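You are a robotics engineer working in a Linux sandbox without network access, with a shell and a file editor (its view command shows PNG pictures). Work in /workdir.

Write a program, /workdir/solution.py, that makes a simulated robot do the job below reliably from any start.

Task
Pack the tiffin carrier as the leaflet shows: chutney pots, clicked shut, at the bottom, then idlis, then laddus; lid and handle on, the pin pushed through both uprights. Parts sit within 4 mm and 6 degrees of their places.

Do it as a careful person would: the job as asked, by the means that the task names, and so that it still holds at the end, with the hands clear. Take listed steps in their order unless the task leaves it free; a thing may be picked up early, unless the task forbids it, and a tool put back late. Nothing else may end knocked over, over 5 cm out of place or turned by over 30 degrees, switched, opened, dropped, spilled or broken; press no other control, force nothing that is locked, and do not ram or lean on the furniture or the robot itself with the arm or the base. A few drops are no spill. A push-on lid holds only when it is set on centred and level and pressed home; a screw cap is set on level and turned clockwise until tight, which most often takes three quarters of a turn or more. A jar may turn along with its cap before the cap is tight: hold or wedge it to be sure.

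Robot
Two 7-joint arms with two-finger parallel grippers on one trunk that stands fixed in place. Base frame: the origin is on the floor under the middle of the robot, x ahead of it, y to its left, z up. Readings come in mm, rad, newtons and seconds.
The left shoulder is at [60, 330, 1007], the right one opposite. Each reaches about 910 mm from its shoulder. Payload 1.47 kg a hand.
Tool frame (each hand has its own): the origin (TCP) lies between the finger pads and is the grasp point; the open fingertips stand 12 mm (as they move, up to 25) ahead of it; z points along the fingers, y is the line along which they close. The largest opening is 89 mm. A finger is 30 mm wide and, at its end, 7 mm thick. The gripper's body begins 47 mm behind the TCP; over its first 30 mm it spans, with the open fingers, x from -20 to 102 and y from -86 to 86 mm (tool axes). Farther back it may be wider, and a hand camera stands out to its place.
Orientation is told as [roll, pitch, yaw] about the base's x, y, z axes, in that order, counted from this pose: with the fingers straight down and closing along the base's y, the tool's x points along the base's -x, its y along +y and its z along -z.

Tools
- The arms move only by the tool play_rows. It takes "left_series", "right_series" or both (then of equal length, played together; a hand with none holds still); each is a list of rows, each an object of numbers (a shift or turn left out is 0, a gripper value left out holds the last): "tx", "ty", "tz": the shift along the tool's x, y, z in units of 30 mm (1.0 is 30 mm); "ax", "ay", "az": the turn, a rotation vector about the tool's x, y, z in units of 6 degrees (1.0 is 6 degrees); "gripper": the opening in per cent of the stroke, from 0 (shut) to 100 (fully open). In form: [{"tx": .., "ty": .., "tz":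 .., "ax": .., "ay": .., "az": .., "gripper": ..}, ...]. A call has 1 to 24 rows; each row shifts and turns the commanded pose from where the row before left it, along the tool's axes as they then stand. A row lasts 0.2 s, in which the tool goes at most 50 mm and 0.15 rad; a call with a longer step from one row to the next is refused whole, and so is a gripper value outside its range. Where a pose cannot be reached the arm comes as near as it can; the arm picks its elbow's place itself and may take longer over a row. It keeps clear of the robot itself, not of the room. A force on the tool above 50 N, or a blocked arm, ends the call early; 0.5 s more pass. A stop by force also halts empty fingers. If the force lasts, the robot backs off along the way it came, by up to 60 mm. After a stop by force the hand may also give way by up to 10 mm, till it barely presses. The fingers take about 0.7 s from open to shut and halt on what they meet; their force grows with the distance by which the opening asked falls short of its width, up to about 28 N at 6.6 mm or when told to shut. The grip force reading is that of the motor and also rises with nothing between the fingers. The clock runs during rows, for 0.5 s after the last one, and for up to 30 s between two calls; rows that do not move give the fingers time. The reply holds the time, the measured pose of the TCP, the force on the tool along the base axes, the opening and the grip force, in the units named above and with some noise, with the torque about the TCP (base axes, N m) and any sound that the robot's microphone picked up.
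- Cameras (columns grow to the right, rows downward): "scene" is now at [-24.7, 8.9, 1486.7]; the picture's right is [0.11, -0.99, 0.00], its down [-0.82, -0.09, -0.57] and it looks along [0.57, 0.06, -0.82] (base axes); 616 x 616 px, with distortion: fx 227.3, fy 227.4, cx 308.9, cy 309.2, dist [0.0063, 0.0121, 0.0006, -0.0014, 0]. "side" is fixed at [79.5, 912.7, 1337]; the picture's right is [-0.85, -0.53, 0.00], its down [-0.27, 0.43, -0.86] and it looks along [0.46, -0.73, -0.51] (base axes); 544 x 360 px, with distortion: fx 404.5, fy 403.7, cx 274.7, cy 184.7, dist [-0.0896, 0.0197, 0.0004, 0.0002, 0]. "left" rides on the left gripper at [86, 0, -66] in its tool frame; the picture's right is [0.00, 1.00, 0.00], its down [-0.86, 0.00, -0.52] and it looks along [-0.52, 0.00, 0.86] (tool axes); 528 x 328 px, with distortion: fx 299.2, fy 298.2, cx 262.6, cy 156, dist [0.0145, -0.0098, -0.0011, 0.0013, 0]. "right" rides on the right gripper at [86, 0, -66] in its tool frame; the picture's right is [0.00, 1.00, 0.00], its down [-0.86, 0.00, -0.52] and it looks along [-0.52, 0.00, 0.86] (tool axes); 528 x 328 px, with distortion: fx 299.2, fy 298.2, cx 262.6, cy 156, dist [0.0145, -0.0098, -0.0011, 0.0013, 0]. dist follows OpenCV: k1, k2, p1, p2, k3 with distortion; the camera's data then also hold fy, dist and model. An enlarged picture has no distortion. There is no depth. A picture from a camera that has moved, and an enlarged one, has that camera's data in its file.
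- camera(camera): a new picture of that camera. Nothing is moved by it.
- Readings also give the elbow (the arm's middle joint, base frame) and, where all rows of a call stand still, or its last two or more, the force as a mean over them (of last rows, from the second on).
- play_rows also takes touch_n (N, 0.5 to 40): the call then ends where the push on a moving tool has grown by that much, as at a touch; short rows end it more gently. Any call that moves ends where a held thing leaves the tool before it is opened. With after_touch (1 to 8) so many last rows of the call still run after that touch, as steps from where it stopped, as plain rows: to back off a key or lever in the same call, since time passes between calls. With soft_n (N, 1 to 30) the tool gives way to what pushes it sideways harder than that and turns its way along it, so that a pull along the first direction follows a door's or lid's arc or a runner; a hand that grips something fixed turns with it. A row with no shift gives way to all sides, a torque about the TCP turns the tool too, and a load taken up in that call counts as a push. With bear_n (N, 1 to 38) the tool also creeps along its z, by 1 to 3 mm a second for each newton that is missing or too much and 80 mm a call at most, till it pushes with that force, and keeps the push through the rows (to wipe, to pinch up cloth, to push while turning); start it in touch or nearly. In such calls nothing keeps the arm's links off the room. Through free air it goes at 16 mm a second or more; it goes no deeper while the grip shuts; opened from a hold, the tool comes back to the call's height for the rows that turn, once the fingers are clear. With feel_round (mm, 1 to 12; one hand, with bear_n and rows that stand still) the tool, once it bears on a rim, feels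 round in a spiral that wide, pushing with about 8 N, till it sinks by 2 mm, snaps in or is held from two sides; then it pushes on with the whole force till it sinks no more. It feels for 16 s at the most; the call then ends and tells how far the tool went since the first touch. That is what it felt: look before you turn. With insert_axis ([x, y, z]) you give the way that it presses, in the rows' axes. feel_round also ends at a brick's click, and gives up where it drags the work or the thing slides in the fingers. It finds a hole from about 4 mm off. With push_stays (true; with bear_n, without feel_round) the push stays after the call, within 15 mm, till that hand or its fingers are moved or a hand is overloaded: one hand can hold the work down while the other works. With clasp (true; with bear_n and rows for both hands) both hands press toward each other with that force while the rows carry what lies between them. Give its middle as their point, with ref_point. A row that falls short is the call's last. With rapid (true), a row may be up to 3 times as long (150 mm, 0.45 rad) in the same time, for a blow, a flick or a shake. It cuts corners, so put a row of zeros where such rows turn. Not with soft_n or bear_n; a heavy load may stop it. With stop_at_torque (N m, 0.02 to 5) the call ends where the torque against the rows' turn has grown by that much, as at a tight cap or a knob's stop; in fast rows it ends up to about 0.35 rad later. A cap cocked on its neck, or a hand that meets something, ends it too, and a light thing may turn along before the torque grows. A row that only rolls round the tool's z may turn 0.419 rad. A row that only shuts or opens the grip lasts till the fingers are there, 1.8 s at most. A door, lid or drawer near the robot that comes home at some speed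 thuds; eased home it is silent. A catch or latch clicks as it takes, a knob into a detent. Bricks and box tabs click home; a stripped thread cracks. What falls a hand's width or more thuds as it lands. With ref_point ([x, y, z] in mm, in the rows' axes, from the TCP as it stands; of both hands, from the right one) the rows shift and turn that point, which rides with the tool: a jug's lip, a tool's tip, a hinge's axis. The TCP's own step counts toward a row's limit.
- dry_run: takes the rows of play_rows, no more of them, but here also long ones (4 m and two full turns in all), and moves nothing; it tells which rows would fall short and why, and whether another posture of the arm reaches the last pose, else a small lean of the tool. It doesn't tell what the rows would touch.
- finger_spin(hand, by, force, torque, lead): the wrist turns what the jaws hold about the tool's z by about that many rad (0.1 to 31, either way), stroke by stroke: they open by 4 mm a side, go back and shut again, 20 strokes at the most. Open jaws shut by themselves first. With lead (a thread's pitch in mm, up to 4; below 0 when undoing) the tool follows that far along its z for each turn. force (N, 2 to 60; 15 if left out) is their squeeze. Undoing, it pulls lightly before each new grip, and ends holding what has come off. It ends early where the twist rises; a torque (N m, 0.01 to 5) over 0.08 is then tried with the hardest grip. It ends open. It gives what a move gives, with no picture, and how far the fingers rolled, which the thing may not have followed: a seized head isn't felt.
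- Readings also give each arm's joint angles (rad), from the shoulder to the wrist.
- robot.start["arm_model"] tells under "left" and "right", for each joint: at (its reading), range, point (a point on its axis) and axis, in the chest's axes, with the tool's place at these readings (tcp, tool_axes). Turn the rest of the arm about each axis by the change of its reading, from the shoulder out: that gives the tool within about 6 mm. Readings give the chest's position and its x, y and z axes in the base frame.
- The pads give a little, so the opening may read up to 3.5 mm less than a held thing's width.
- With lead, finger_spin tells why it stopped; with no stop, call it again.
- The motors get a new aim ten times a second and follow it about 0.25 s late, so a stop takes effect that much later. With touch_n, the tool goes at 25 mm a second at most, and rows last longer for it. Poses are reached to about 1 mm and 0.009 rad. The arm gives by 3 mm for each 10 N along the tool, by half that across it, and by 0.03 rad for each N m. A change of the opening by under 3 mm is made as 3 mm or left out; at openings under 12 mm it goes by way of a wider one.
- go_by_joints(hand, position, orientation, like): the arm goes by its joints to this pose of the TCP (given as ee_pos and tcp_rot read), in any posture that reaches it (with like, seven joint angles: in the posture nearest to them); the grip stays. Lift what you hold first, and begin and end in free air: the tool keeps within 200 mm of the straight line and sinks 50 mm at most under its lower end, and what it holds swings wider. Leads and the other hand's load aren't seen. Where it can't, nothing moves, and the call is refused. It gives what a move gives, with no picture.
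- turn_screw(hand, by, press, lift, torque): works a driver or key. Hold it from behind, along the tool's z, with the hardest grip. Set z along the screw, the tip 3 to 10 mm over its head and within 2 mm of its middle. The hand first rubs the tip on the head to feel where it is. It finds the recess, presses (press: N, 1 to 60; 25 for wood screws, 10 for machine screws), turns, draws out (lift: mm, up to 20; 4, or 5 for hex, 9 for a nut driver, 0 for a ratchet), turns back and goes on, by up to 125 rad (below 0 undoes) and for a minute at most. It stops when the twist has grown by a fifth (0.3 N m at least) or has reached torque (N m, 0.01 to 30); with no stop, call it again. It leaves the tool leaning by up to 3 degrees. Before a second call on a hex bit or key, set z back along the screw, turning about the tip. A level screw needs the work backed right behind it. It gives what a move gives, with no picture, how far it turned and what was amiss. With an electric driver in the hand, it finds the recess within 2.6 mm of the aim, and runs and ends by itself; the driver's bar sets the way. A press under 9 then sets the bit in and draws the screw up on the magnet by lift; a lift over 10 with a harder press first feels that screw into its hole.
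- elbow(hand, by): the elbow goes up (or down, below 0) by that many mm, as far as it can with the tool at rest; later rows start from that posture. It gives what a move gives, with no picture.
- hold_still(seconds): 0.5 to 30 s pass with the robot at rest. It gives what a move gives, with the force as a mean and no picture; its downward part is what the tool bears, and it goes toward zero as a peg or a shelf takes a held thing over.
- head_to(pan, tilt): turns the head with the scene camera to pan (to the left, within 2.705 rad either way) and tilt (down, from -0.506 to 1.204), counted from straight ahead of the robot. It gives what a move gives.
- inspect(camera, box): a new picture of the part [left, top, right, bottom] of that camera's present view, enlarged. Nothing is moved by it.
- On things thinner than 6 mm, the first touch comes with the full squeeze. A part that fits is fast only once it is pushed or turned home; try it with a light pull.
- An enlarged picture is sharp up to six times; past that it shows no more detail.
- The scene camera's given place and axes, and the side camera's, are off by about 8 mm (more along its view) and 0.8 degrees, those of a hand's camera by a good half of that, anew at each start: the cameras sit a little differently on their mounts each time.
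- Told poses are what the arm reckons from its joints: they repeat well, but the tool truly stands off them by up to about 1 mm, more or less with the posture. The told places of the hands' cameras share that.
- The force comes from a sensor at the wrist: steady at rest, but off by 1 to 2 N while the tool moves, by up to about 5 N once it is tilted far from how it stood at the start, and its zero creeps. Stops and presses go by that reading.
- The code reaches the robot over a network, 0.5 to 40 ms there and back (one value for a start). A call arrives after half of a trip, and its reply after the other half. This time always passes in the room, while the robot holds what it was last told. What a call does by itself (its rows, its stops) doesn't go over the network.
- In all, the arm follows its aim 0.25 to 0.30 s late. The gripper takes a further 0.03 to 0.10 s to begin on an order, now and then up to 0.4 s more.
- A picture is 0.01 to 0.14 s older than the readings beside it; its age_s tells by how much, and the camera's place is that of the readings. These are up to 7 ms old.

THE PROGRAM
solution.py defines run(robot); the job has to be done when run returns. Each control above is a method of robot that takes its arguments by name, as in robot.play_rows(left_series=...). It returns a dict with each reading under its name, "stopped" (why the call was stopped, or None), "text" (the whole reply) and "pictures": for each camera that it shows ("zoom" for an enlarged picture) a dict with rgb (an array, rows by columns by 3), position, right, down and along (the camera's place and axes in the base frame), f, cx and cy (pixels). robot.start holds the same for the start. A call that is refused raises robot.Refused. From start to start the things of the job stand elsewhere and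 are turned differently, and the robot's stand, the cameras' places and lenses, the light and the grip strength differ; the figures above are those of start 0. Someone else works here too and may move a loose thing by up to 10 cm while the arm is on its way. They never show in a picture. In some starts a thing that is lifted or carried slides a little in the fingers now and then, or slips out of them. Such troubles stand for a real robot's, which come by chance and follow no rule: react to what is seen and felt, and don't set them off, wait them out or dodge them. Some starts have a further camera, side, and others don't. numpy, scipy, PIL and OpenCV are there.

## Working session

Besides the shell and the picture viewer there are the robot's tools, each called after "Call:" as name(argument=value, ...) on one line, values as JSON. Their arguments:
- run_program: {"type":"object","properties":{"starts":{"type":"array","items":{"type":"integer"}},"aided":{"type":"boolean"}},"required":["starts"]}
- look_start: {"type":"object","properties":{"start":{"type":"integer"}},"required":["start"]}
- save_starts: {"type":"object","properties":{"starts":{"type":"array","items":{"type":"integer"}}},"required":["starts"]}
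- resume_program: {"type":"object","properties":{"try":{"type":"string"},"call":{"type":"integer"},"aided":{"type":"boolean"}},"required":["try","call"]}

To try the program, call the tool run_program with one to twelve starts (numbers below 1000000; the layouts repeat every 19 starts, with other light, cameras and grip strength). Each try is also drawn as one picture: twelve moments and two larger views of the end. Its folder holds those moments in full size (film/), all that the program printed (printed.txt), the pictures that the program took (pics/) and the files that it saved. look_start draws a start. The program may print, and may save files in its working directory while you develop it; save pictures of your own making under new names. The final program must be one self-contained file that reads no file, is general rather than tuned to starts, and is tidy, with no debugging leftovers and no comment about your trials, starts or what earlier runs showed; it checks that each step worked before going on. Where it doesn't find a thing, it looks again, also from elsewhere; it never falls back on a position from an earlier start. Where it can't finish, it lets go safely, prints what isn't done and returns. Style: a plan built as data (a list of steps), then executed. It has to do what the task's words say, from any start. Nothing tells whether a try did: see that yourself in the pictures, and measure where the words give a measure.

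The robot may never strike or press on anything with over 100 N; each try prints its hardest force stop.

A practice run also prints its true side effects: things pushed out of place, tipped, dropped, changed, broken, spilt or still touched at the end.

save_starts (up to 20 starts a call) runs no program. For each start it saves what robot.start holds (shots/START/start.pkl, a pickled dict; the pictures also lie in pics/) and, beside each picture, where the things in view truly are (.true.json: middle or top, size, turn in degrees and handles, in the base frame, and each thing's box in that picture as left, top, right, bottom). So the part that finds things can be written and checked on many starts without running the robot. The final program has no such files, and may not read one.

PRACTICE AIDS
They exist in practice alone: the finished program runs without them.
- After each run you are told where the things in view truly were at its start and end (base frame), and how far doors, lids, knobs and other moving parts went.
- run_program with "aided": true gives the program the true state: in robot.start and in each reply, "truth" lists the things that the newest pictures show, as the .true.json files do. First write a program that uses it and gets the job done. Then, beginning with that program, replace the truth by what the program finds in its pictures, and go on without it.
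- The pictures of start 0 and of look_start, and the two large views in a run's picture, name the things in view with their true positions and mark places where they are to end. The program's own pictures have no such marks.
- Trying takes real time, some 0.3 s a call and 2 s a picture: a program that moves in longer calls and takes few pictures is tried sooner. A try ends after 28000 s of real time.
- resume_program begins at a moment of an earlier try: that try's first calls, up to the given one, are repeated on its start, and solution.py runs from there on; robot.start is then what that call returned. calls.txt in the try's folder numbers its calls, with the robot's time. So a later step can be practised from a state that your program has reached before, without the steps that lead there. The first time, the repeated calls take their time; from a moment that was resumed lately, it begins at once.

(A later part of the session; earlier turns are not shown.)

```bash
cd /workdir; ls; wc -l src/*.py dev/*; cat dev/build.sh; cat dev/harness.py
```

```text
dev
pics
runs
shots
solution.py
src
start0
   300 src/a_base.py
   255 src/b_shapes.py
   319 src/c_sight.py
   140 src/d_scan.py
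   168 src/e_world.py
   173 src/f_plan.py
   460 src/g_job.py
    69 dev/base.py
    11 dev/build.sh
    55 dev/cal1.py
    22 dev/dbg.py
    14 dev/e1.py
    22 dev/e2.py
    39 dev/e3.py
    32 dev/e4.py
    68 dev/harness.py
    15 dev/mont.py
    65 dev/off.py
   165 dev/old_pictures.py
    50 dev/x10.py
    10 dev/x11.py
    39 dev/x12.py
    42 dev/x5.py
    27 dev/x6.py
    37 dev/x7.py
    13 dev/x8.py
    36 dev/x9.py
    17 dev/xlib.py
  2663 total
#!/bin/bash
# build.sh [clean | STOP [RESUME]]
cd /workdir
python3 - "$@" <<'P'
import sys,glob
s='\n'.join(open(f).read().rstrip('\n')+'\n\n' for f in sorted(glob.glob('src/*.py'))).rstrip('\n')+'\n'
a=sys.argv[1:]
if a[:1]!=['clean']:
    s+=open('dev/harness.py').read()+f"STOP={a[0] if a else 0}; RESUME={(a[1] if len(a)>1 else None)!r}\n"
compile(s,'s','exec'); open('solution.py','w').write(s); print(s.count('\n'),'lines')
P

# ======== development only ========
import pickle,time,sys,os,traceback
np.set_printoptions(precision=1,suppress=True,linewidth=200)
LOG=open('log.txt','w'); VIEWS=[]; STATE={}
def log(*a): print(*a,file=LOG,flush=True)
def dump(name,v):
    pickle.dump(dict(rgb=v.rgb.astype(np.uint8),C=v.camera.p,R=v.camera.R,tC=v.told.p,tR=v.told.R,f=v.f,c=v.centre,tool=(v.tool.p,v.tool.R) if v.tool is not None else None,opening=v.opening,table=v.table,clear=v.clear,fits=getattr(v,'fits',{}),world=getattr(v,'world',None)),open(name+'.pkl','wb'))
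def snap(job): return [(t.kind,t.pose.p.copy(),t.pose.R.copy(),t.packed) for t in job.world.things] if job.world else None
def flush():
    os.makedirs('v',exist_ok=True)
    for v in VIEWS: dump('v/%03d'%v.n,v)
    del VIEWS[:]
class Spy:
    def __init__(s,r): s.r=r; s.start=r.start; s.Refused=r.Refused; s.n=0; s.truth=None; s.t=0
    def __getattr__(s,name):
        def f(**k):
            s.n+=1; r=getattr(s.r,name)(**k); s.t=r.get('t',s.t)
            if 'truth' in r: s.truth=r['truth']
            t=[l[:75] for l in r['text'].split('\n') if not l.startswith(('left_','right_','chest','head','t:','left joints','right joints'))]
            h='left' if 'left_series' in k or k.get('hand')=='left' else 'right' if 'right_series' in k or k.get('hand')=='right' else None
            o={a:b for a,b in k.items() if 'series' not in a}
            if h: log(s.n,name[:4],h[0],len(k.get(h+'_series',[])),o or '','t',r['t'],np.array(r[h+'_ee_pos']),np.degrees(r[h+'_tcp_rot'])[::-1],'F',np.array(r[h+'_force']),'w',r[h+'_width'],r[h+'_gripper_force'],t or '')
            elif name=='hold_still': log(s.n,'hold',r['left_force'],r['left_gripper_force'],r['right_force'],r['right_gripper_force'],t or '')
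            elif name!='inspect': log(s.n,name,o)
            return r
        return f
_take=Eyes.take
def take(s,camera,box=None):
    v=_take(s,camera,box); v.n=s.robot.n; v.fits={}; v.world=snap(STATE['job']); VIEWS.append(v); log(v.n,'PIC',camera); return v
Eyes.take=take
_fit=fit
def fit(views,outline,pose,freedom,reach=2.5,leeway=0.6):
    p,su,sh=_fit(views,outline,pose,freedom,reach,leeway); name=getattr(outline,'__name__',None) or outline.func.__name__
    if sys._getframe(2).f_code.co_name not in ('scan','<listcomp>') :
        log('    fit',name,p.p,'yaw %.1f tilt %.1f'%(p.yaw,p.tilt),'d',p.p-pose.p,'sup %.2f share %.2f'%(su,sh))
        for v in views:
            if hasattr(v,'fits'): v.fits[name,sys._getframe(1).f_code.co_name]=p(outline(p.inverse()(v.camera.p))[:,:3])
    return p,su,sh
_ml=Job._measure_load
def ml(s,views):
    b=s.load.inside; _ml(s,views); log('    load moved',s.load.inside.p-b.p,'turn',np.degrees(Rotation.from_matrix(s.load.inside.R@b.R.T).as_rotvec()))
Job._measure_load=ml
_pm=plan_move
def plan_move(world,arms,thing,place,spins=None):
    t=time.process_time(); m=_pm(world,arms,thing,place,spins)
    log('  plan',thing.kind,thing.pose.p,m and (m.arm.side,tool_angles(thing.pose*m.grasp),tool_angles(place*m.spin*m.grasp),round(m.cost,1)),round(time.process_time()-t,1),'s'); return m
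Plan=plan_move
_co=carry_out
def carry_out(job,step):
    STATE['job']=job; r=job.eyes.robot; log('=====',PLAN.index(step),step.name,'call',r.n,'t',r.t,'cpu',round(time.process_time()))
    if job.world: pickle.dump(dict(things=snap(job),top=job.world.top,mounting={k:(m.p,m.R) for k,m in job.eyes.mounting.items()},tint=job.eyes.tint,head=(job.eyes.head.p,job.eyes.head.R),lenses={k:{a:(np.zeros(np.shape(b),bool) if a=='rgb' else b) for a,b in l.items()} for k,l in job.eyes.lenses.items()},call=r.n,arms=[(a.shoulder,a.sense) for a in job.arms]),open('state%02d.pkl'%PLAN.index(step),'wb'))
    try: return _co(job,step)
    finally: flush()
_ti=Trouble.__init__
def ti(s,*a): _ti(s,*a); log('!!! TROUBLE',*a)
Trouble.__init__=ti
_run=run
def run(robot):
    robot=Spy(robot)
    if not RESUME:
        if STOP: del PLAN[STOP:]
        return _run(robot)
    job=Job(robot); d=pickle.load(open(RESUME,'rb')); k=int(RESUME[-6:-4])
    job.world=World(d['top']); job.world.things=[Thing(a,Pose(p,R),b) for a,p,R,b in d['things']]
    job.eyes.mounting={c:Pose(*m) for c,m in d['mounting'].items()}; job.eyes.tint=d['tint']; job.eyes.head=Pose(*d['head']); job.eyes.lenses=d['lenses']
    for step in PLAN[k:STOP or None]:
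        if not carry_out(job,step): print('failed'); return
```

```bash
cd /workdir; cat src/a_base.py src/b_shapes.py
```

```text
"""Packs a tiffin carrier as its leaflet shows.

The head camera surveys the table, the hand cameras (calibrated on the table's speckle) measure
each part, and a list of steps is carried out, each checked by sight and by touch.
Units are mm, degrees and newtons, in the robot's base frame unless something else is said.
"""
import functools
import itertools
from dataclasses import dataclass, field

import cv2
import numpy as np
from scipy.optimize import least_squares
from scipy.spatial.transform import Rotation


class Trouble(Exception):
    """A step did not go as it should."""


# ---------------------------------------------------------------- geometry

UP = np.array([0.0, 0.0, 1.0])
FINGERS_DOWN = np.diag([-1.0, 1.0, -1.0])


def wrap(angle, period=360.0):
    return (angle + period / 2) % period - period / 2


def heading(angle):
    return np.array([np.cos(np.radians(angle)), np.sin(np.radians(angle)), 0.0])


def bearing(vector):
    return np.degrees(np.arctan2(vector[1], vector[0]))


def unit(vector):
    return vector / np.linalg.norm(vector, axis=-1, keepdims=True)


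def apart(a, b):
    """Distance between two places as seen from above."""
    return float(np.hypot(a[0] - b[0], a[1] - b[1]))


def turned(yaw=0.0, pitch=0.0, roll=0.0):
    return Rotation.from_euler("xyz", [roll, pitch, yaw], degrees=True).as_matrix()


@dataclass
class Pose:
    """A place p and axes R (columns). `a * b` chains poses, `a(points)` carries points over."""
    p: np.ndarray
    R: np.ndarray = field(default_factory=lambda: np.eye(3))

    def __post_init__(self):
        self.p = np.array(self.p, float)

    def __mul__(self, other):
        return Pose(self.p + self.R @ other.p, self.R @ other.R)

    def __call__(self, points):
        return self.p + np.asarray(points, float) @ self.R.T

    def inverse(self):
        return Pose(-self.R.T @ self.p, self.R.T)

    def shifted(self, by):
        return Pose(self.p + by, self.R)

    def raised(self, by):
        return self.shifted(by * UP)

    def angle_to(self, other):
        return np.degrees(Rotation.from_matrix(self.R.T @ other.R).magnitude())

    @property
    def yaw(self):
        return bearing(self.R[:, 0])

    @property
    def tilt(self):
        return np.degrees(np.arccos(min(1.0, abs(self.R[2, 2]))))


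def standing(place, yaw=0.0):
    """Pose of a thing that stands upright."""
    return Pose(place, turned(yaw))


def tool_pose(place, yaw, lean=0.0, roll=0.0):
    """Fingers down and turned by yaw; a positive lean lifts the hand camera."""
    return Pose(place, turned(yaw, lean, roll) @ FINGERS_DOWN)


def tool_angles(pose):
    """Yaw, lean and roll of a tool pose."""
    return Rotation.from_matrix(pose.R @ FINGERS_DOWN).as_euler("xyz", degrees=True)[::-1]


# ---------------------------------------------------------------- the hand and the arm

STROKE = 88.9
LENS = np.array([86.0, 0.0, -66.0])            # the hand camera in the tool frame
GAZE = np.array([-0.517, 0.0, 0.856])
UPPER_ARM, FOREARM, FOREARM_CRANK = 297.7, 351.2, 12.75
WRIST_BACK, WRIST_SIDE = 247.0, 76.0


def tip_ahead(opening):
    """How far the fingertips stand ahead of the TCP; the fingers swing on 55 mm links."""
    return np.sqrt(55.0 ** 2 - (opening / 2 - 9.0) ** 2) - 30.0


def viewpoint(target, distance, yaw, lean):
    """The tool pose whose camera looks at target from that distance."""
    pose = tool_pose(target, yaw, lean)
    return pose.shifted(-pose.R @ (LENS + distance * GAZE))


def per_cent(opening):
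    return float(np.clip(100.0 * opening / STROKE, 0, 100))


def gently(rows):
    """The shares of a way at which its rows end, with shorter rows at the start and at the end."""
    count = max(1, int(np.ceil(rows)))
    steps = np.ones(count) if count < 2 else np.array([0.4, 0.8] + [1.0] * (count - 2) + [0.8, 0.4])
    return np.cumsum(steps) / steps.sum()


class Arm:
    """One arm: what it can reach, and its moves."""

    def __init__(self, robot, readings, side):
        self.robot, self.readings, self.side = robot, readings, side
        model = robot.start["arm_model"][side]
        chest = Pose(readings["chest position"], np.array(readings["chest axes"]).T)
        self.shoulder = chest(model["point"][1])
        self.sense = np.sign(model["axis"][6][2])
        self.aim = self.pose

    def reading(self, name):
        return np.array(self.readings[f"{self.side}_{name}"], float)

    @property
    def pose(self):
        roll, pitch, yaw = np.degrees(self.reading("tcp_rot"))
        return tool_pose(self.reading("ee_pos"), yaw, pitch, roll)

    @property
    def width(self):
        return float(self.reading("width"))

    @property
    def squeeze(self):
        return float(self.reading("gripper_force"))

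    def twist(self, pose):
        """The tool's yaw counted from the middle of the last joint's range."""
        return wrap(tool_angles(pose)[0] - bearing(pose.p - self.shoulder) - 180.0)

    def slack(self, pose):
        """How easily the arm reaches a pose with its elbow up: below 0 it does not."""
        z = pose.R[:, 2]
        hub = pose.p - WRIST_BACK * z - self.shoulder
        out = unit(hub * [1, 1, 0])
        ahead = unit(out - (out @ z) * z)
        wrist = hub - WRIST_SIDE * ahead
        span = np.linalg.norm(wrist)
        stretch = UPPER_ARM + FOREARM - span - 8.0
        fold = span - 175.0
        if min(stretch, fold) < 0:
            return min(stretch, fold)
        corner = np.arccos((span ** 2 + FOREARM ** 2 - UPPER_ARM ** 2) / (2 * span * FOREARM))
        slope = np.arcsin(wrist[2] / span) - corner - np.radians(FOREARM_CRANK)
        forearm = np.cos(slope) * out + np.sin(slope) * UP
        bend = np.degrees(np.arctan2(forearm @ ahead, forearm @ z))
        skew = np.degrees(np.arctan2(forearm @ np.cross(z, ahead), abs(forearm @ ahead) + 0.2))
        last = np.degrees(np.arctan2(pose.R[:, 0] @ np.cross(z, ahead), pose.R[:, 0] @ ahead))
        return min(stretch, fold, 2 * (bend - 8.0), 2 * (45.0 - abs(skew)),
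                   2 * (158.0 - abs(last) - 0.5 * abs(skew)))

    def within_reach(self, pose):
        """The pose, drawn toward the shoulder as far as the arm's length demands."""
        inward = unit((self.shoulder - pose.p) * [1, 1, 0])
        drawn = (pose.shifted(by * inward) for by in range(0, 120, 3))
        return next((nearer for nearer in drawn if self.slack(nearer) > 2.0), pose)

    def between(self, start, goal, speed, twist):
        """Rows along the straight way, gentle at both ends, that turn the last joint within its range."""
        first, last = tool_angles(start), tool_angles(goal)
        swing = wrap(bearing(goal.p - self.shoulder) - bearing(start.p - self.shoulder))
        change = np.array([self.twist(goal) - twist + swing, last[1] - first[1], last[2] - first[2]])
        rows = max(np.linalg.norm(goal.p - start.p) / (0.2 * speed), np.linalg.norm(change) / min(7.5, speed / 18.0))
        return [tool_pose(start.p + s * (goal.p - start.p), *(first + s * change)) for s in gently(rows)]

    def route(self, *goals, speed=200.0):
        """Rows that lead from goal to goal in straight lines."""
        joint = self.sense * np.degrees(self.reading("joint angles")[6])
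        rows, twist = [self.aim], joint + wrap(self.twist(self.aim) - joint)
        for goal in goals:
            rows += self.between(rows[-1], goal, speed, twist)
            twist = self.twist(goal)
        return rows[1:]

    def call(self, control, **arguments):
        try:
            reply = getattr(self.robot, control)(**arguments)
        except self.robot.Refused as refusal:
            raise Trouble(f"{control} was refused: {refusal}") from refusal
        self.readings.update(reply)
        return reply

    def play(self, rows, **options):
        return self.call("play_rows", **{f"{self.side}_series": rows}, **options)

    def follow(self, poses, opening=None, **options):
        """Goes through the poses, one a row. Returns why it stopped early, or None."""
        while poses:
            batch, rows = poses[:24], []
            for before, after in zip([self.aim] + batch, batch):
                step = before.inverse() * after
                turn = Rotation.from_matrix(step.R).as_rotvec(degrees=True)
                values = map(float, [*(step.p / 30.0), *(turn / 6.0)])
                rows.append(dict(zip(("tx", "ty", "tz", "ax", "ay", "az"), values)))
            if opening is not None:
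                rows[0]["gripper"], opening = per_cent(opening), None
            stopped = self.play(rows, **options)["stopped"]
            goal, now = batch[-1], self.pose
            off, askew = np.linalg.norm(now.p - goal.p), now.angle_to(goal)
            drift = Rotation.from_matrix(goal.R.T @ now.R).as_rotvec()
            trust = 1.0 if askew > 1.0 else 0.35
            self.aim = Pose(now.p, goal.R @ Rotation.from_rotvec(trust * drift).as_matrix())
            if stopped and "left the tool" in stopped and self.squeeze > 0.7 and self.width > 2.0:
                poses = poses[1 + int(np.argmin([np.linalg.norm(p.p - now.p) + 5 * p.angle_to(now) for p in batch])):]
            elif stopped or off > 8.0 or askew > 3.0:
                return stopped or "the arm fell short"
            else:
                poses = poses[24:]
        return None

    def drive(self, poses, opening=None):
        """A move that is expected to meet nothing."""
        stopped = self.follow(poses, opening)
        if stopped:
            raise Trouble(f"the {self.side} hand was stopped on its way: {stopped}")

    def go(self, *goals, speed=200.0, opening=None):
        self.drive(self.route(*goals, speed=speed), opening)

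    def settle(self, goal):
        """Goes to a pose nearby, as exactly as the arm can."""
        for _ in range(3):
            if np.linalg.norm(self.pose.p - goal.p) < 0.5 and self.pose.angle_to(goal) < 0.3:
                return
            self.go(goal, speed=60.0)

    def feel(self, goal, force=4.0, beyond=0.0, via=()):
        """Goes to a pose, and that far beyond it, till it touches. Returns how far short of it it stayed."""
        stretch = goal.p - [self.aim, *via][-1].p
        way = unit(stretch)
        near = goal.shifted(-way * min(5.0, 0.8 * np.linalg.norm(stretch)))
        last = [near.shifted(s * (goal.p + beyond * way - near.p)) for s in np.linspace(0, 1, 4 + int(beyond / 1.5))[1:]]
        stopped = self.follow(self.route(*via, near, speed=60.0) + last, touch_n=force)
        if stopped and "as much as was asked" not in stopped:
            raise Trouble(f"the {self.side} hand was stopped: {stopped}")
        return float((goal.p - self.pose.p) @ way)

    def press(self, forces):
        """Bears down with growing force till something snaps. Returns whether it did."""
        start, snapped = self.pose.p[2], False
        for force in forces:
            snapped = "snap" in self.play([{}] * 6, bear_n=force)["text"]
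            if snapped or start - self.pose.p[2] > 5.0:
                break
        snapped |= "snap" in self.play([{}] * 6, bear_n=1.0)["text"]
        self.aim = self.pose
        return snapped

    def tuck(self):
        """Brings the elbow back up where it has swung out."""
        for _ in range(3):
            across = np.cross(UP, unit((self.pose([0, 0, -WRIST_BACK]) - self.shoulder) * [1, 1, 0]))
            if abs(across @ (self.reading("elbow") - self.shoulder)) < 70.0:
                return
            self.call("elbow", hand=self.side, by=100.0)
            self.aim = self.pose

    def grip(self, opening, wait=0):
        self.play([{"gripper": per_cent(opening)}] + [{}] * wait)

    def force(self):
        """The mean force on the tool at rest."""
        self.call("hold_still", seconds=0.5)
        return self.reading("force")


# ---------------------------------------------------------------- the parts

TIN_OUTER, TIN_INNER, TIN_HEIGHT, TIN_FLOOR, TIN_PITCH = 58.6, 55.7, 48.0, 4.0, 44.0
FRAME_DISC, FRAME_FLOOR, FRAME_HEIGHT = 60.0, 4.0, 180.0
UPRIGHT, UPRIGHT_THICKNESS, HOLE_HEIGHT = 62.0, 3.0, 162.5
POT_RADIUS, POT_HEIGHT, CAP_RADIUS, CAP_HEIGHT = 21.5, 30.0, 24.8, 8.0
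LID_RADIUS, KNOB_RADIUS, LID_HEIGHT = 58.7, 24.0, 19.0
BAR_HEIGHT, BAR_RADIUS = 50.0, 9.2
PIN_KNOB, PIN_TIP = 12.0, 162.0                # along the pin from the middle of its knob
IDLI_RADIUS, IDLI_HEIGHT, LADDU_RADIUS, LADDU_HEIGHT = 24.0, 23.0, 19.0, 35.0
TRAY = np.array([121.0, 76.0, 12.0])
LEAFLET = np.array([150.0, 211.0, 260.0])      # how far it leans back, half its width, its height


def stroke(*corners, weight=1.0, spacing=1.5):
    """Outline samples along straight lines; each row is a point, a direction and a weight."""
    corners = np.array(corners, float)
    lines = np.diff(corners, axis=0)
    lengths = np.linalg.norm(lines, axis=1)
    counts = np.maximum(np.round(lengths / spacing), 1).astype(int)
    line = np.repeat(np.arange(len(lines)), counts)
    share = (np.arange(len(line)) - (np.cumsum(counts) - counts)[line] + 0.5) / counts[line]
    return np.column_stack([corners[line] + share[:, None] * lines[line], unit(lines)[line], weight * (lengths / counts)[line]])


def circle(radius, z, spacing=2.0):
    angles = np.linspace(0, 2 * np.pi, max(12, int(2 * np.pi * radius / spacing)), endpoint=False)
    return np.column_stack([radius * np.cos(angles), radius * np.sin(angles), np.full_like(angles, z)])


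def ring(radius, z, weight=1.0):
    points = circle(radius, z)
    return np.column_stack([points, np.cross(UP, points) / radius, np.full(len(points), 2.0 * weight)])


def facing(samples, eye, sign=1):
    """The samples on that side of a round thing which faces the eye (or, with sign -1, faces away)."""
    flat = samples[:, :2]
    return samples[sign * np.sum(flat * (eye[:2] - flat), 1) > 0]


def beside_drum(samples, eye, radius, top):
    """The samples that an upright drum about the origin does not hide."""
    points = samples[:, :3]
    way = (eye - points)[:, :2] * np.clip((top - points[:, 2:]) / np.maximum(eye[2] - points[:, 2:], 1e-3), 0, 1)
    along = np.clip(-np.sum(points[:, :2] * way, 1) / (np.sum(way ** 2, 1) + 1e-9), 0, 1)
    return samples[(np.linalg.norm(points[:, :2] + along[:, None] * way, axis=1) > radius) | (points[:, 2] > top)]


def through_mouth(samples, eye, radius, top):
    """The samples that are seen through the round mouth of a vessel."""
    points = samples[:, :3]
    crossing = points + (eye - points) * (top - points[:, 2:]) / (eye[2] - points[:, 2:])
    return samples[np.linalg.norm(crossing[:, :2], axis=1) < radius]


def contour(cloud, eye, weight=1.0):
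    """The silhouette of a convex solid."""
    ahead = unit(cloud.mean(0) - eye)
    right = unit(np.cross(ahead, np.eye(3)[np.abs(ahead).argmin()]))
    rays = cloud - eye
    flat = 1e3 * np.column_stack([rays @ right, rays @ np.cross(ahead, right)]) / (rays @ ahead)[:, None]
    order = cv2.convexHull(flat.astype(np.float32), returnPoints=False).ravel()
    return stroke(*cloud[np.append(order, order[0])], weight=weight)


def slab(corners, thickness, eye, weight=1.0):
    """The visible edges of a convex plate; thickness is the vector from one face to the other."""
    front, thickness = np.array(corners, float), np.array(thickness, float)
    edges = np.roll(front, -1, 0) - front
    outward = np.cross(edges, thickness)
    outward *= np.sign(np.sum(outward * (front - front.mean(0)), 1))[:, None]
    side_seen = np.sum(outward * (eye - front), 1) > 0
    rows = []
    for face, normal in ((front, -thickness), (front + thickness, thickness)):
        face_seen = normal @ (eye - face[0]) > 0
        rows += [stroke(a, a + edge, weight=weight) for a, edge, seen in zip(face, edges, side_seen) if seen or face_seen]
    return np.vstack(rows + [stroke(a, a + thickness, weight=weight)
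                             for a, seen in zip(front, side_seen | np.roll(side_seen, 1)) if seen])


def drum(radius, bottom, top, spacing=4.0):
    """Points on the wall of an upright drum."""
    return np.vstack([circle(radius, z, spacing) for z in np.linspace(bottom, top, int((top - bottom) / spacing) + 2)])


def roller(radius, first, last, z=0.0):
    """Points on the wall of a drum that lies along x."""
    return drum(radius, first, last, 2.5)[:, ::-1] + z * UP


def block(low, high, spacing=4.0):
    """Points that fill a box."""
    axes = [np.linspace(a, b, int(abs(b - a) / spacing) + 2) for a, b in zip(low, high)]
    return np.stack(np.meshgrid(*axes), -1).reshape(-1, 3)


def bun(radius, height, fullness):
    """Points on a round piece of food."""
    levels = [circle(1.0, np.sin(a), 0.17) * [np.cos(a) ** fullness, np.cos(a) ** fullness, 1]
              for a in np.linspace(-1.5, 1.5, 19)]
    return np.vstack(levels) * [radius, radius, height / 2] + height / 2 * UP


def rounded_rectangle(half_x, half_y, radius, z):
    angles = np.radians(np.arange(7.5, 360, 15))
    arcs = np.column_stack([np.cos(angles), np.sin(angles)])
    flat = np.sign(arcs) * [half_x - radius, half_y - radius] + radius * arcs
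    return np.column_stack([flat, np.full(len(flat), z)])


def rim_outline(_eye):
    return np.vstack([ring(TIN_OUTER, TIN_HEIGHT), ring(TIN_INNER, TIN_HEIGHT, 0.5)])


def lug_outline(eye):
    plates = [slab([[sx * 58.5, y, 24], [sx * 67, y, 24], [sx * 67, y, 40], [sx * 58.5, y, 40]], [0, 1.6, 0], eye)
              for sx in (-1, 1) for y in (-11.0, 9.4)]
    samples = beside_drum(np.vstack(plates), eye, TIN_OUTER, TIN_HEIGHT)
    return samples[(samples[:, 2] > 39.9) | (np.abs(samples[:, 0]) > 66.9)]


def tin_outline(eye):
    floor = through_mouth(ring(53.0, TIN_FLOOR, 0.2), eye, TIN_INNER, TIN_HEIGHT)
    return np.vstack([rim_outline(eye), floor, lug_outline(eye)])


def upright_outline(eye, above=FRAME_FLOOR):
    """The frame's two uprights, from that height up."""
    profile = [(-8, above), (8, above), (8, 173), (3, FRAME_HEIGHT), (-3, FRAME_HEIGHT), (-8, 173)]
    samples = np.vstack([slab([[x - UPRIGHT_THICKNESS / 2, y, z] for y, z in profile], [UPRIGHT_THICKNESS, 0, 0], eye)
                         for x in (-UPRIGHT, UPRIGHT)])
    samples[:, 6] *= np.where(samples[:, 2] > 172.0, 2.0, 0.35)
    return samples[samples[:, 2] > above + 0.1]


def disc_outline(_eye):
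    return ring(FRAME_DISC, FRAME_FLOOR)


def frame_outline(eye):
    return np.vstack([disc_outline(eye), upright_outline(eye)])


def pot_outline(eye):
    wall = contour(SOLIDS["pot"][0], eye, 0.5)
    chutney = through_mouth(ring(19.8, 22.5, 0.7), eye, 20.5, POT_HEIGHT)
    return np.vstack([ring(POT_RADIUS, POT_HEIGHT), wall[wall[:, 2] < POT_HEIGHT - 0.1], chutney])


def lid_outline(eye):
    edge = beside_drum(ring(LID_RADIUS, 6.0), eye, KNOB_RADIUS, LID_HEIGHT)
    return np.vstack([edge, ring(KNOB_RADIUS - 1.1, LID_HEIGHT), facing(ring(KNOB_RADIUS, 10.0, 0.5), eye)])


def plate_outline(_eye):
    """The top of the handle's plate with its two slots."""
    def oblong(x0, x1, y, weight):
        return stroke(*[[x, side * y, 3.0] for x, side in ((x0, -1), (x1, -1), (x1, 1), (x0, 1), (x0, -1))], weight=weight)

    return np.vstack([oblong(-69, 69, 15, 1.0), oblong(59.4, 64.6, 9, 1.5), oblong(-64.6, -59.4, 9, 1.5)])


def handle_outline(eye):
    return np.vstack([plate_outline(eye), contour(SOLIDS["handle"][1], eye)])


def shaft_outline(eye):
    samples = contour(SOLIDS["pin"][1], eye)
    return samples[samples[:, 0] > PIN_KNOB + 4]


def pin_outline(eye):
    return np.vstack([contour(SOLIDS["pin"][0], eye, 2.0), shaft_outline(eye)])


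def tray_outline(_eye):
    corners = rounded_rectangle(*TRAY[:2], 18.0, TRAY[2])
    return stroke(*corners, corners[0], spacing=3.0)


def leaflet_outline(_eye):
    back, side, top = LEAFLET
    return stroke([back / 3, -side, top / 3], [0, -side, 0], [0, side, 0], [back / 3, side, top / 3], spacing=4.0)


def silhouette(kind):
    return lambda eye: contour(SOLIDS[kind][0], eye)


SOLIDS = {
    "frame": [drum(FRAME_DISC, 0, FRAME_FLOOR)]
    + [block([x - 1.5, -8, 0], [x + 1.5, 8, FRAME_HEIGHT]) for x in (-UPRIGHT, UPRIGHT)],
    "tin": [np.vstack([drum(TIN_OUTER, 0, TIN_HEIGHT), drum(TIN_INNER, 20, TIN_HEIGHT, 3.0)])]
    + [block([x, -11, 24], [x + 8, 11, 40]) for x in (-67, 59)],
    "pot": [np.vstack([drum(POT_RADIUS, 20, POT_HEIGHT, 2.5), circle(19.5, 10), circle(16.0, 0)])],
    "cap": [drum(CAP_RADIUS, 0, CAP_HEIGHT, 2.5)],
    "idli": [bun(IDLI_RADIUS, IDLI_HEIGHT, 0.38)],
    "laddu": [bun(LADDU_RADIUS, LADDU_HEIGHT, 0.76)],
    "lid": [np.vstack([drum(LID_RADIUS, 0, 6), circle(42, 9, 5)]), drum(KNOB_RADIUS, 10, LID_HEIGHT)],
    "handle": [block([-69, -15, 0], [69, 15, 3]), roller(BAR_RADIUS, -30, 30, BAR_HEIGHT)]
    + [block([x - 2, -12, 3], [x + 2, 12, BAR_HEIGHT]) for x in (-44, 44)],
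    "pin": [roller(7.6, -PIN_KNOB, PIN_KNOB),
            np.vstack([roller(2.3, PIN_KNOB, PIN_TIP - 4), roller(0.6, PIN_TIP - 0.1, PIN_TIP)])],
    "tray": [tray_outline(None)[:, :3]],
    "wall": [block([-400, 0, 0], [400, 0, 420], 12.0)],
    "leaflet": [block([0, -1, 0], [1, 1, 0], 0.04) @ [LEAFLET * [1, 0, 1], LEAFLET * [0, 1, 0], [0, 0, 0]]],
}
OUTLINES = {
    "frame": frame_outline, "tin": tin_outline, "pot": pot_outline, "cap": silhouette("cap"),
    "idli": silhouette("idli"), "laddu": silhouette("laddu"), "lid": lid_outline, "handle": handle_outline,
    "pin": pin_outline, "tray": tray_outline, "leaflet": leaflet_outline,
}
TWO_PARTS = {"tin": (rim_outline, lug_outline), "frame": (disc_outline, upright_outline)}
FOOD = ("idli", "laddu")
SMALL = ("pot", "cap", *FOOD)
ROUND = (*SMALL, "lid")


def finger_boxes(opening):
    """The moving parts of the gripper in the tool frame, each as its lowest and highest corner."""
    half, tip = opening / 2, tip_ahead(opening)
    parts = [(16, half, half + 6.5, tip - 40, tip - 2.5), (13.5, half, half + 6.5, tip - 3, tip),
             (8, half, half + 14, tip - 40, tip - 7), (14, half - 4, half + 17, tip - 56, tip - 38),
             (10, half, half + 28, tip - 66, tip - 52), (6, half, half + 46, tip - 84, tip - 62)]
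    return np.array([[[-x, min(side * y0, side * y1), z0], [x, max(side * y0, side * y1), z1]]
                     for x, y0, y1, z0, z1 in parts for side in (-1, 1)])


BODY_BOXES = np.array([                        # the rest of the hand: body, flange, camera, its stalk, cable box
    [[-24, -52, -70], [29.5, 52, -49]], [[-27, -50, -90], [31, 50, -70]], [[-32, -48, -115], [33.5, 48, -90]],
    [[-38, -46, -290], [38, 46, -115]], [[72, -15, -104], [110, 15, -65]], [[33, -12, -130], [85, 12, -88]],
    [[-59, -16, -120], [-33, 16, -83]]])


def finger_outline(opening):
    """The silhouette of the two fingertips, as their own camera sees it."""
    half, tip = opening / 2, tip_ahead(opening)

    def plate(half_x, radius, end, y0, y1):
        flat = rounded_rectangle(half_x, 30.0, radius, 0.0)
        return np.vstack([np.column_stack([flat[:, 0], np.full(len(flat), y), flat[:, 1] + end - 30]) for y in (y0, y1)])

    def outline(eye):
        rows = []
        for side in (-1, 1):
            rubber = contour(plate(15.0, 3.0, tip - 1, side * half, side * (half + 1.5)), eye)
            metal = contour(plate(16.0, 4.0, tip, side * (half + 1.5), side * (half + 6.5)), eye)
            rows.append(rubber[(np.abs(rubber[:, 1]) < half + 0.1) & (rubber[:, 2] > tip - 25)])
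            rows.append(metal[(np.abs(metal[:, 1]) > half + 1.6) & (metal[:, 2] > tip - 14)])
        return np.vstack(rows)

    return outline
```

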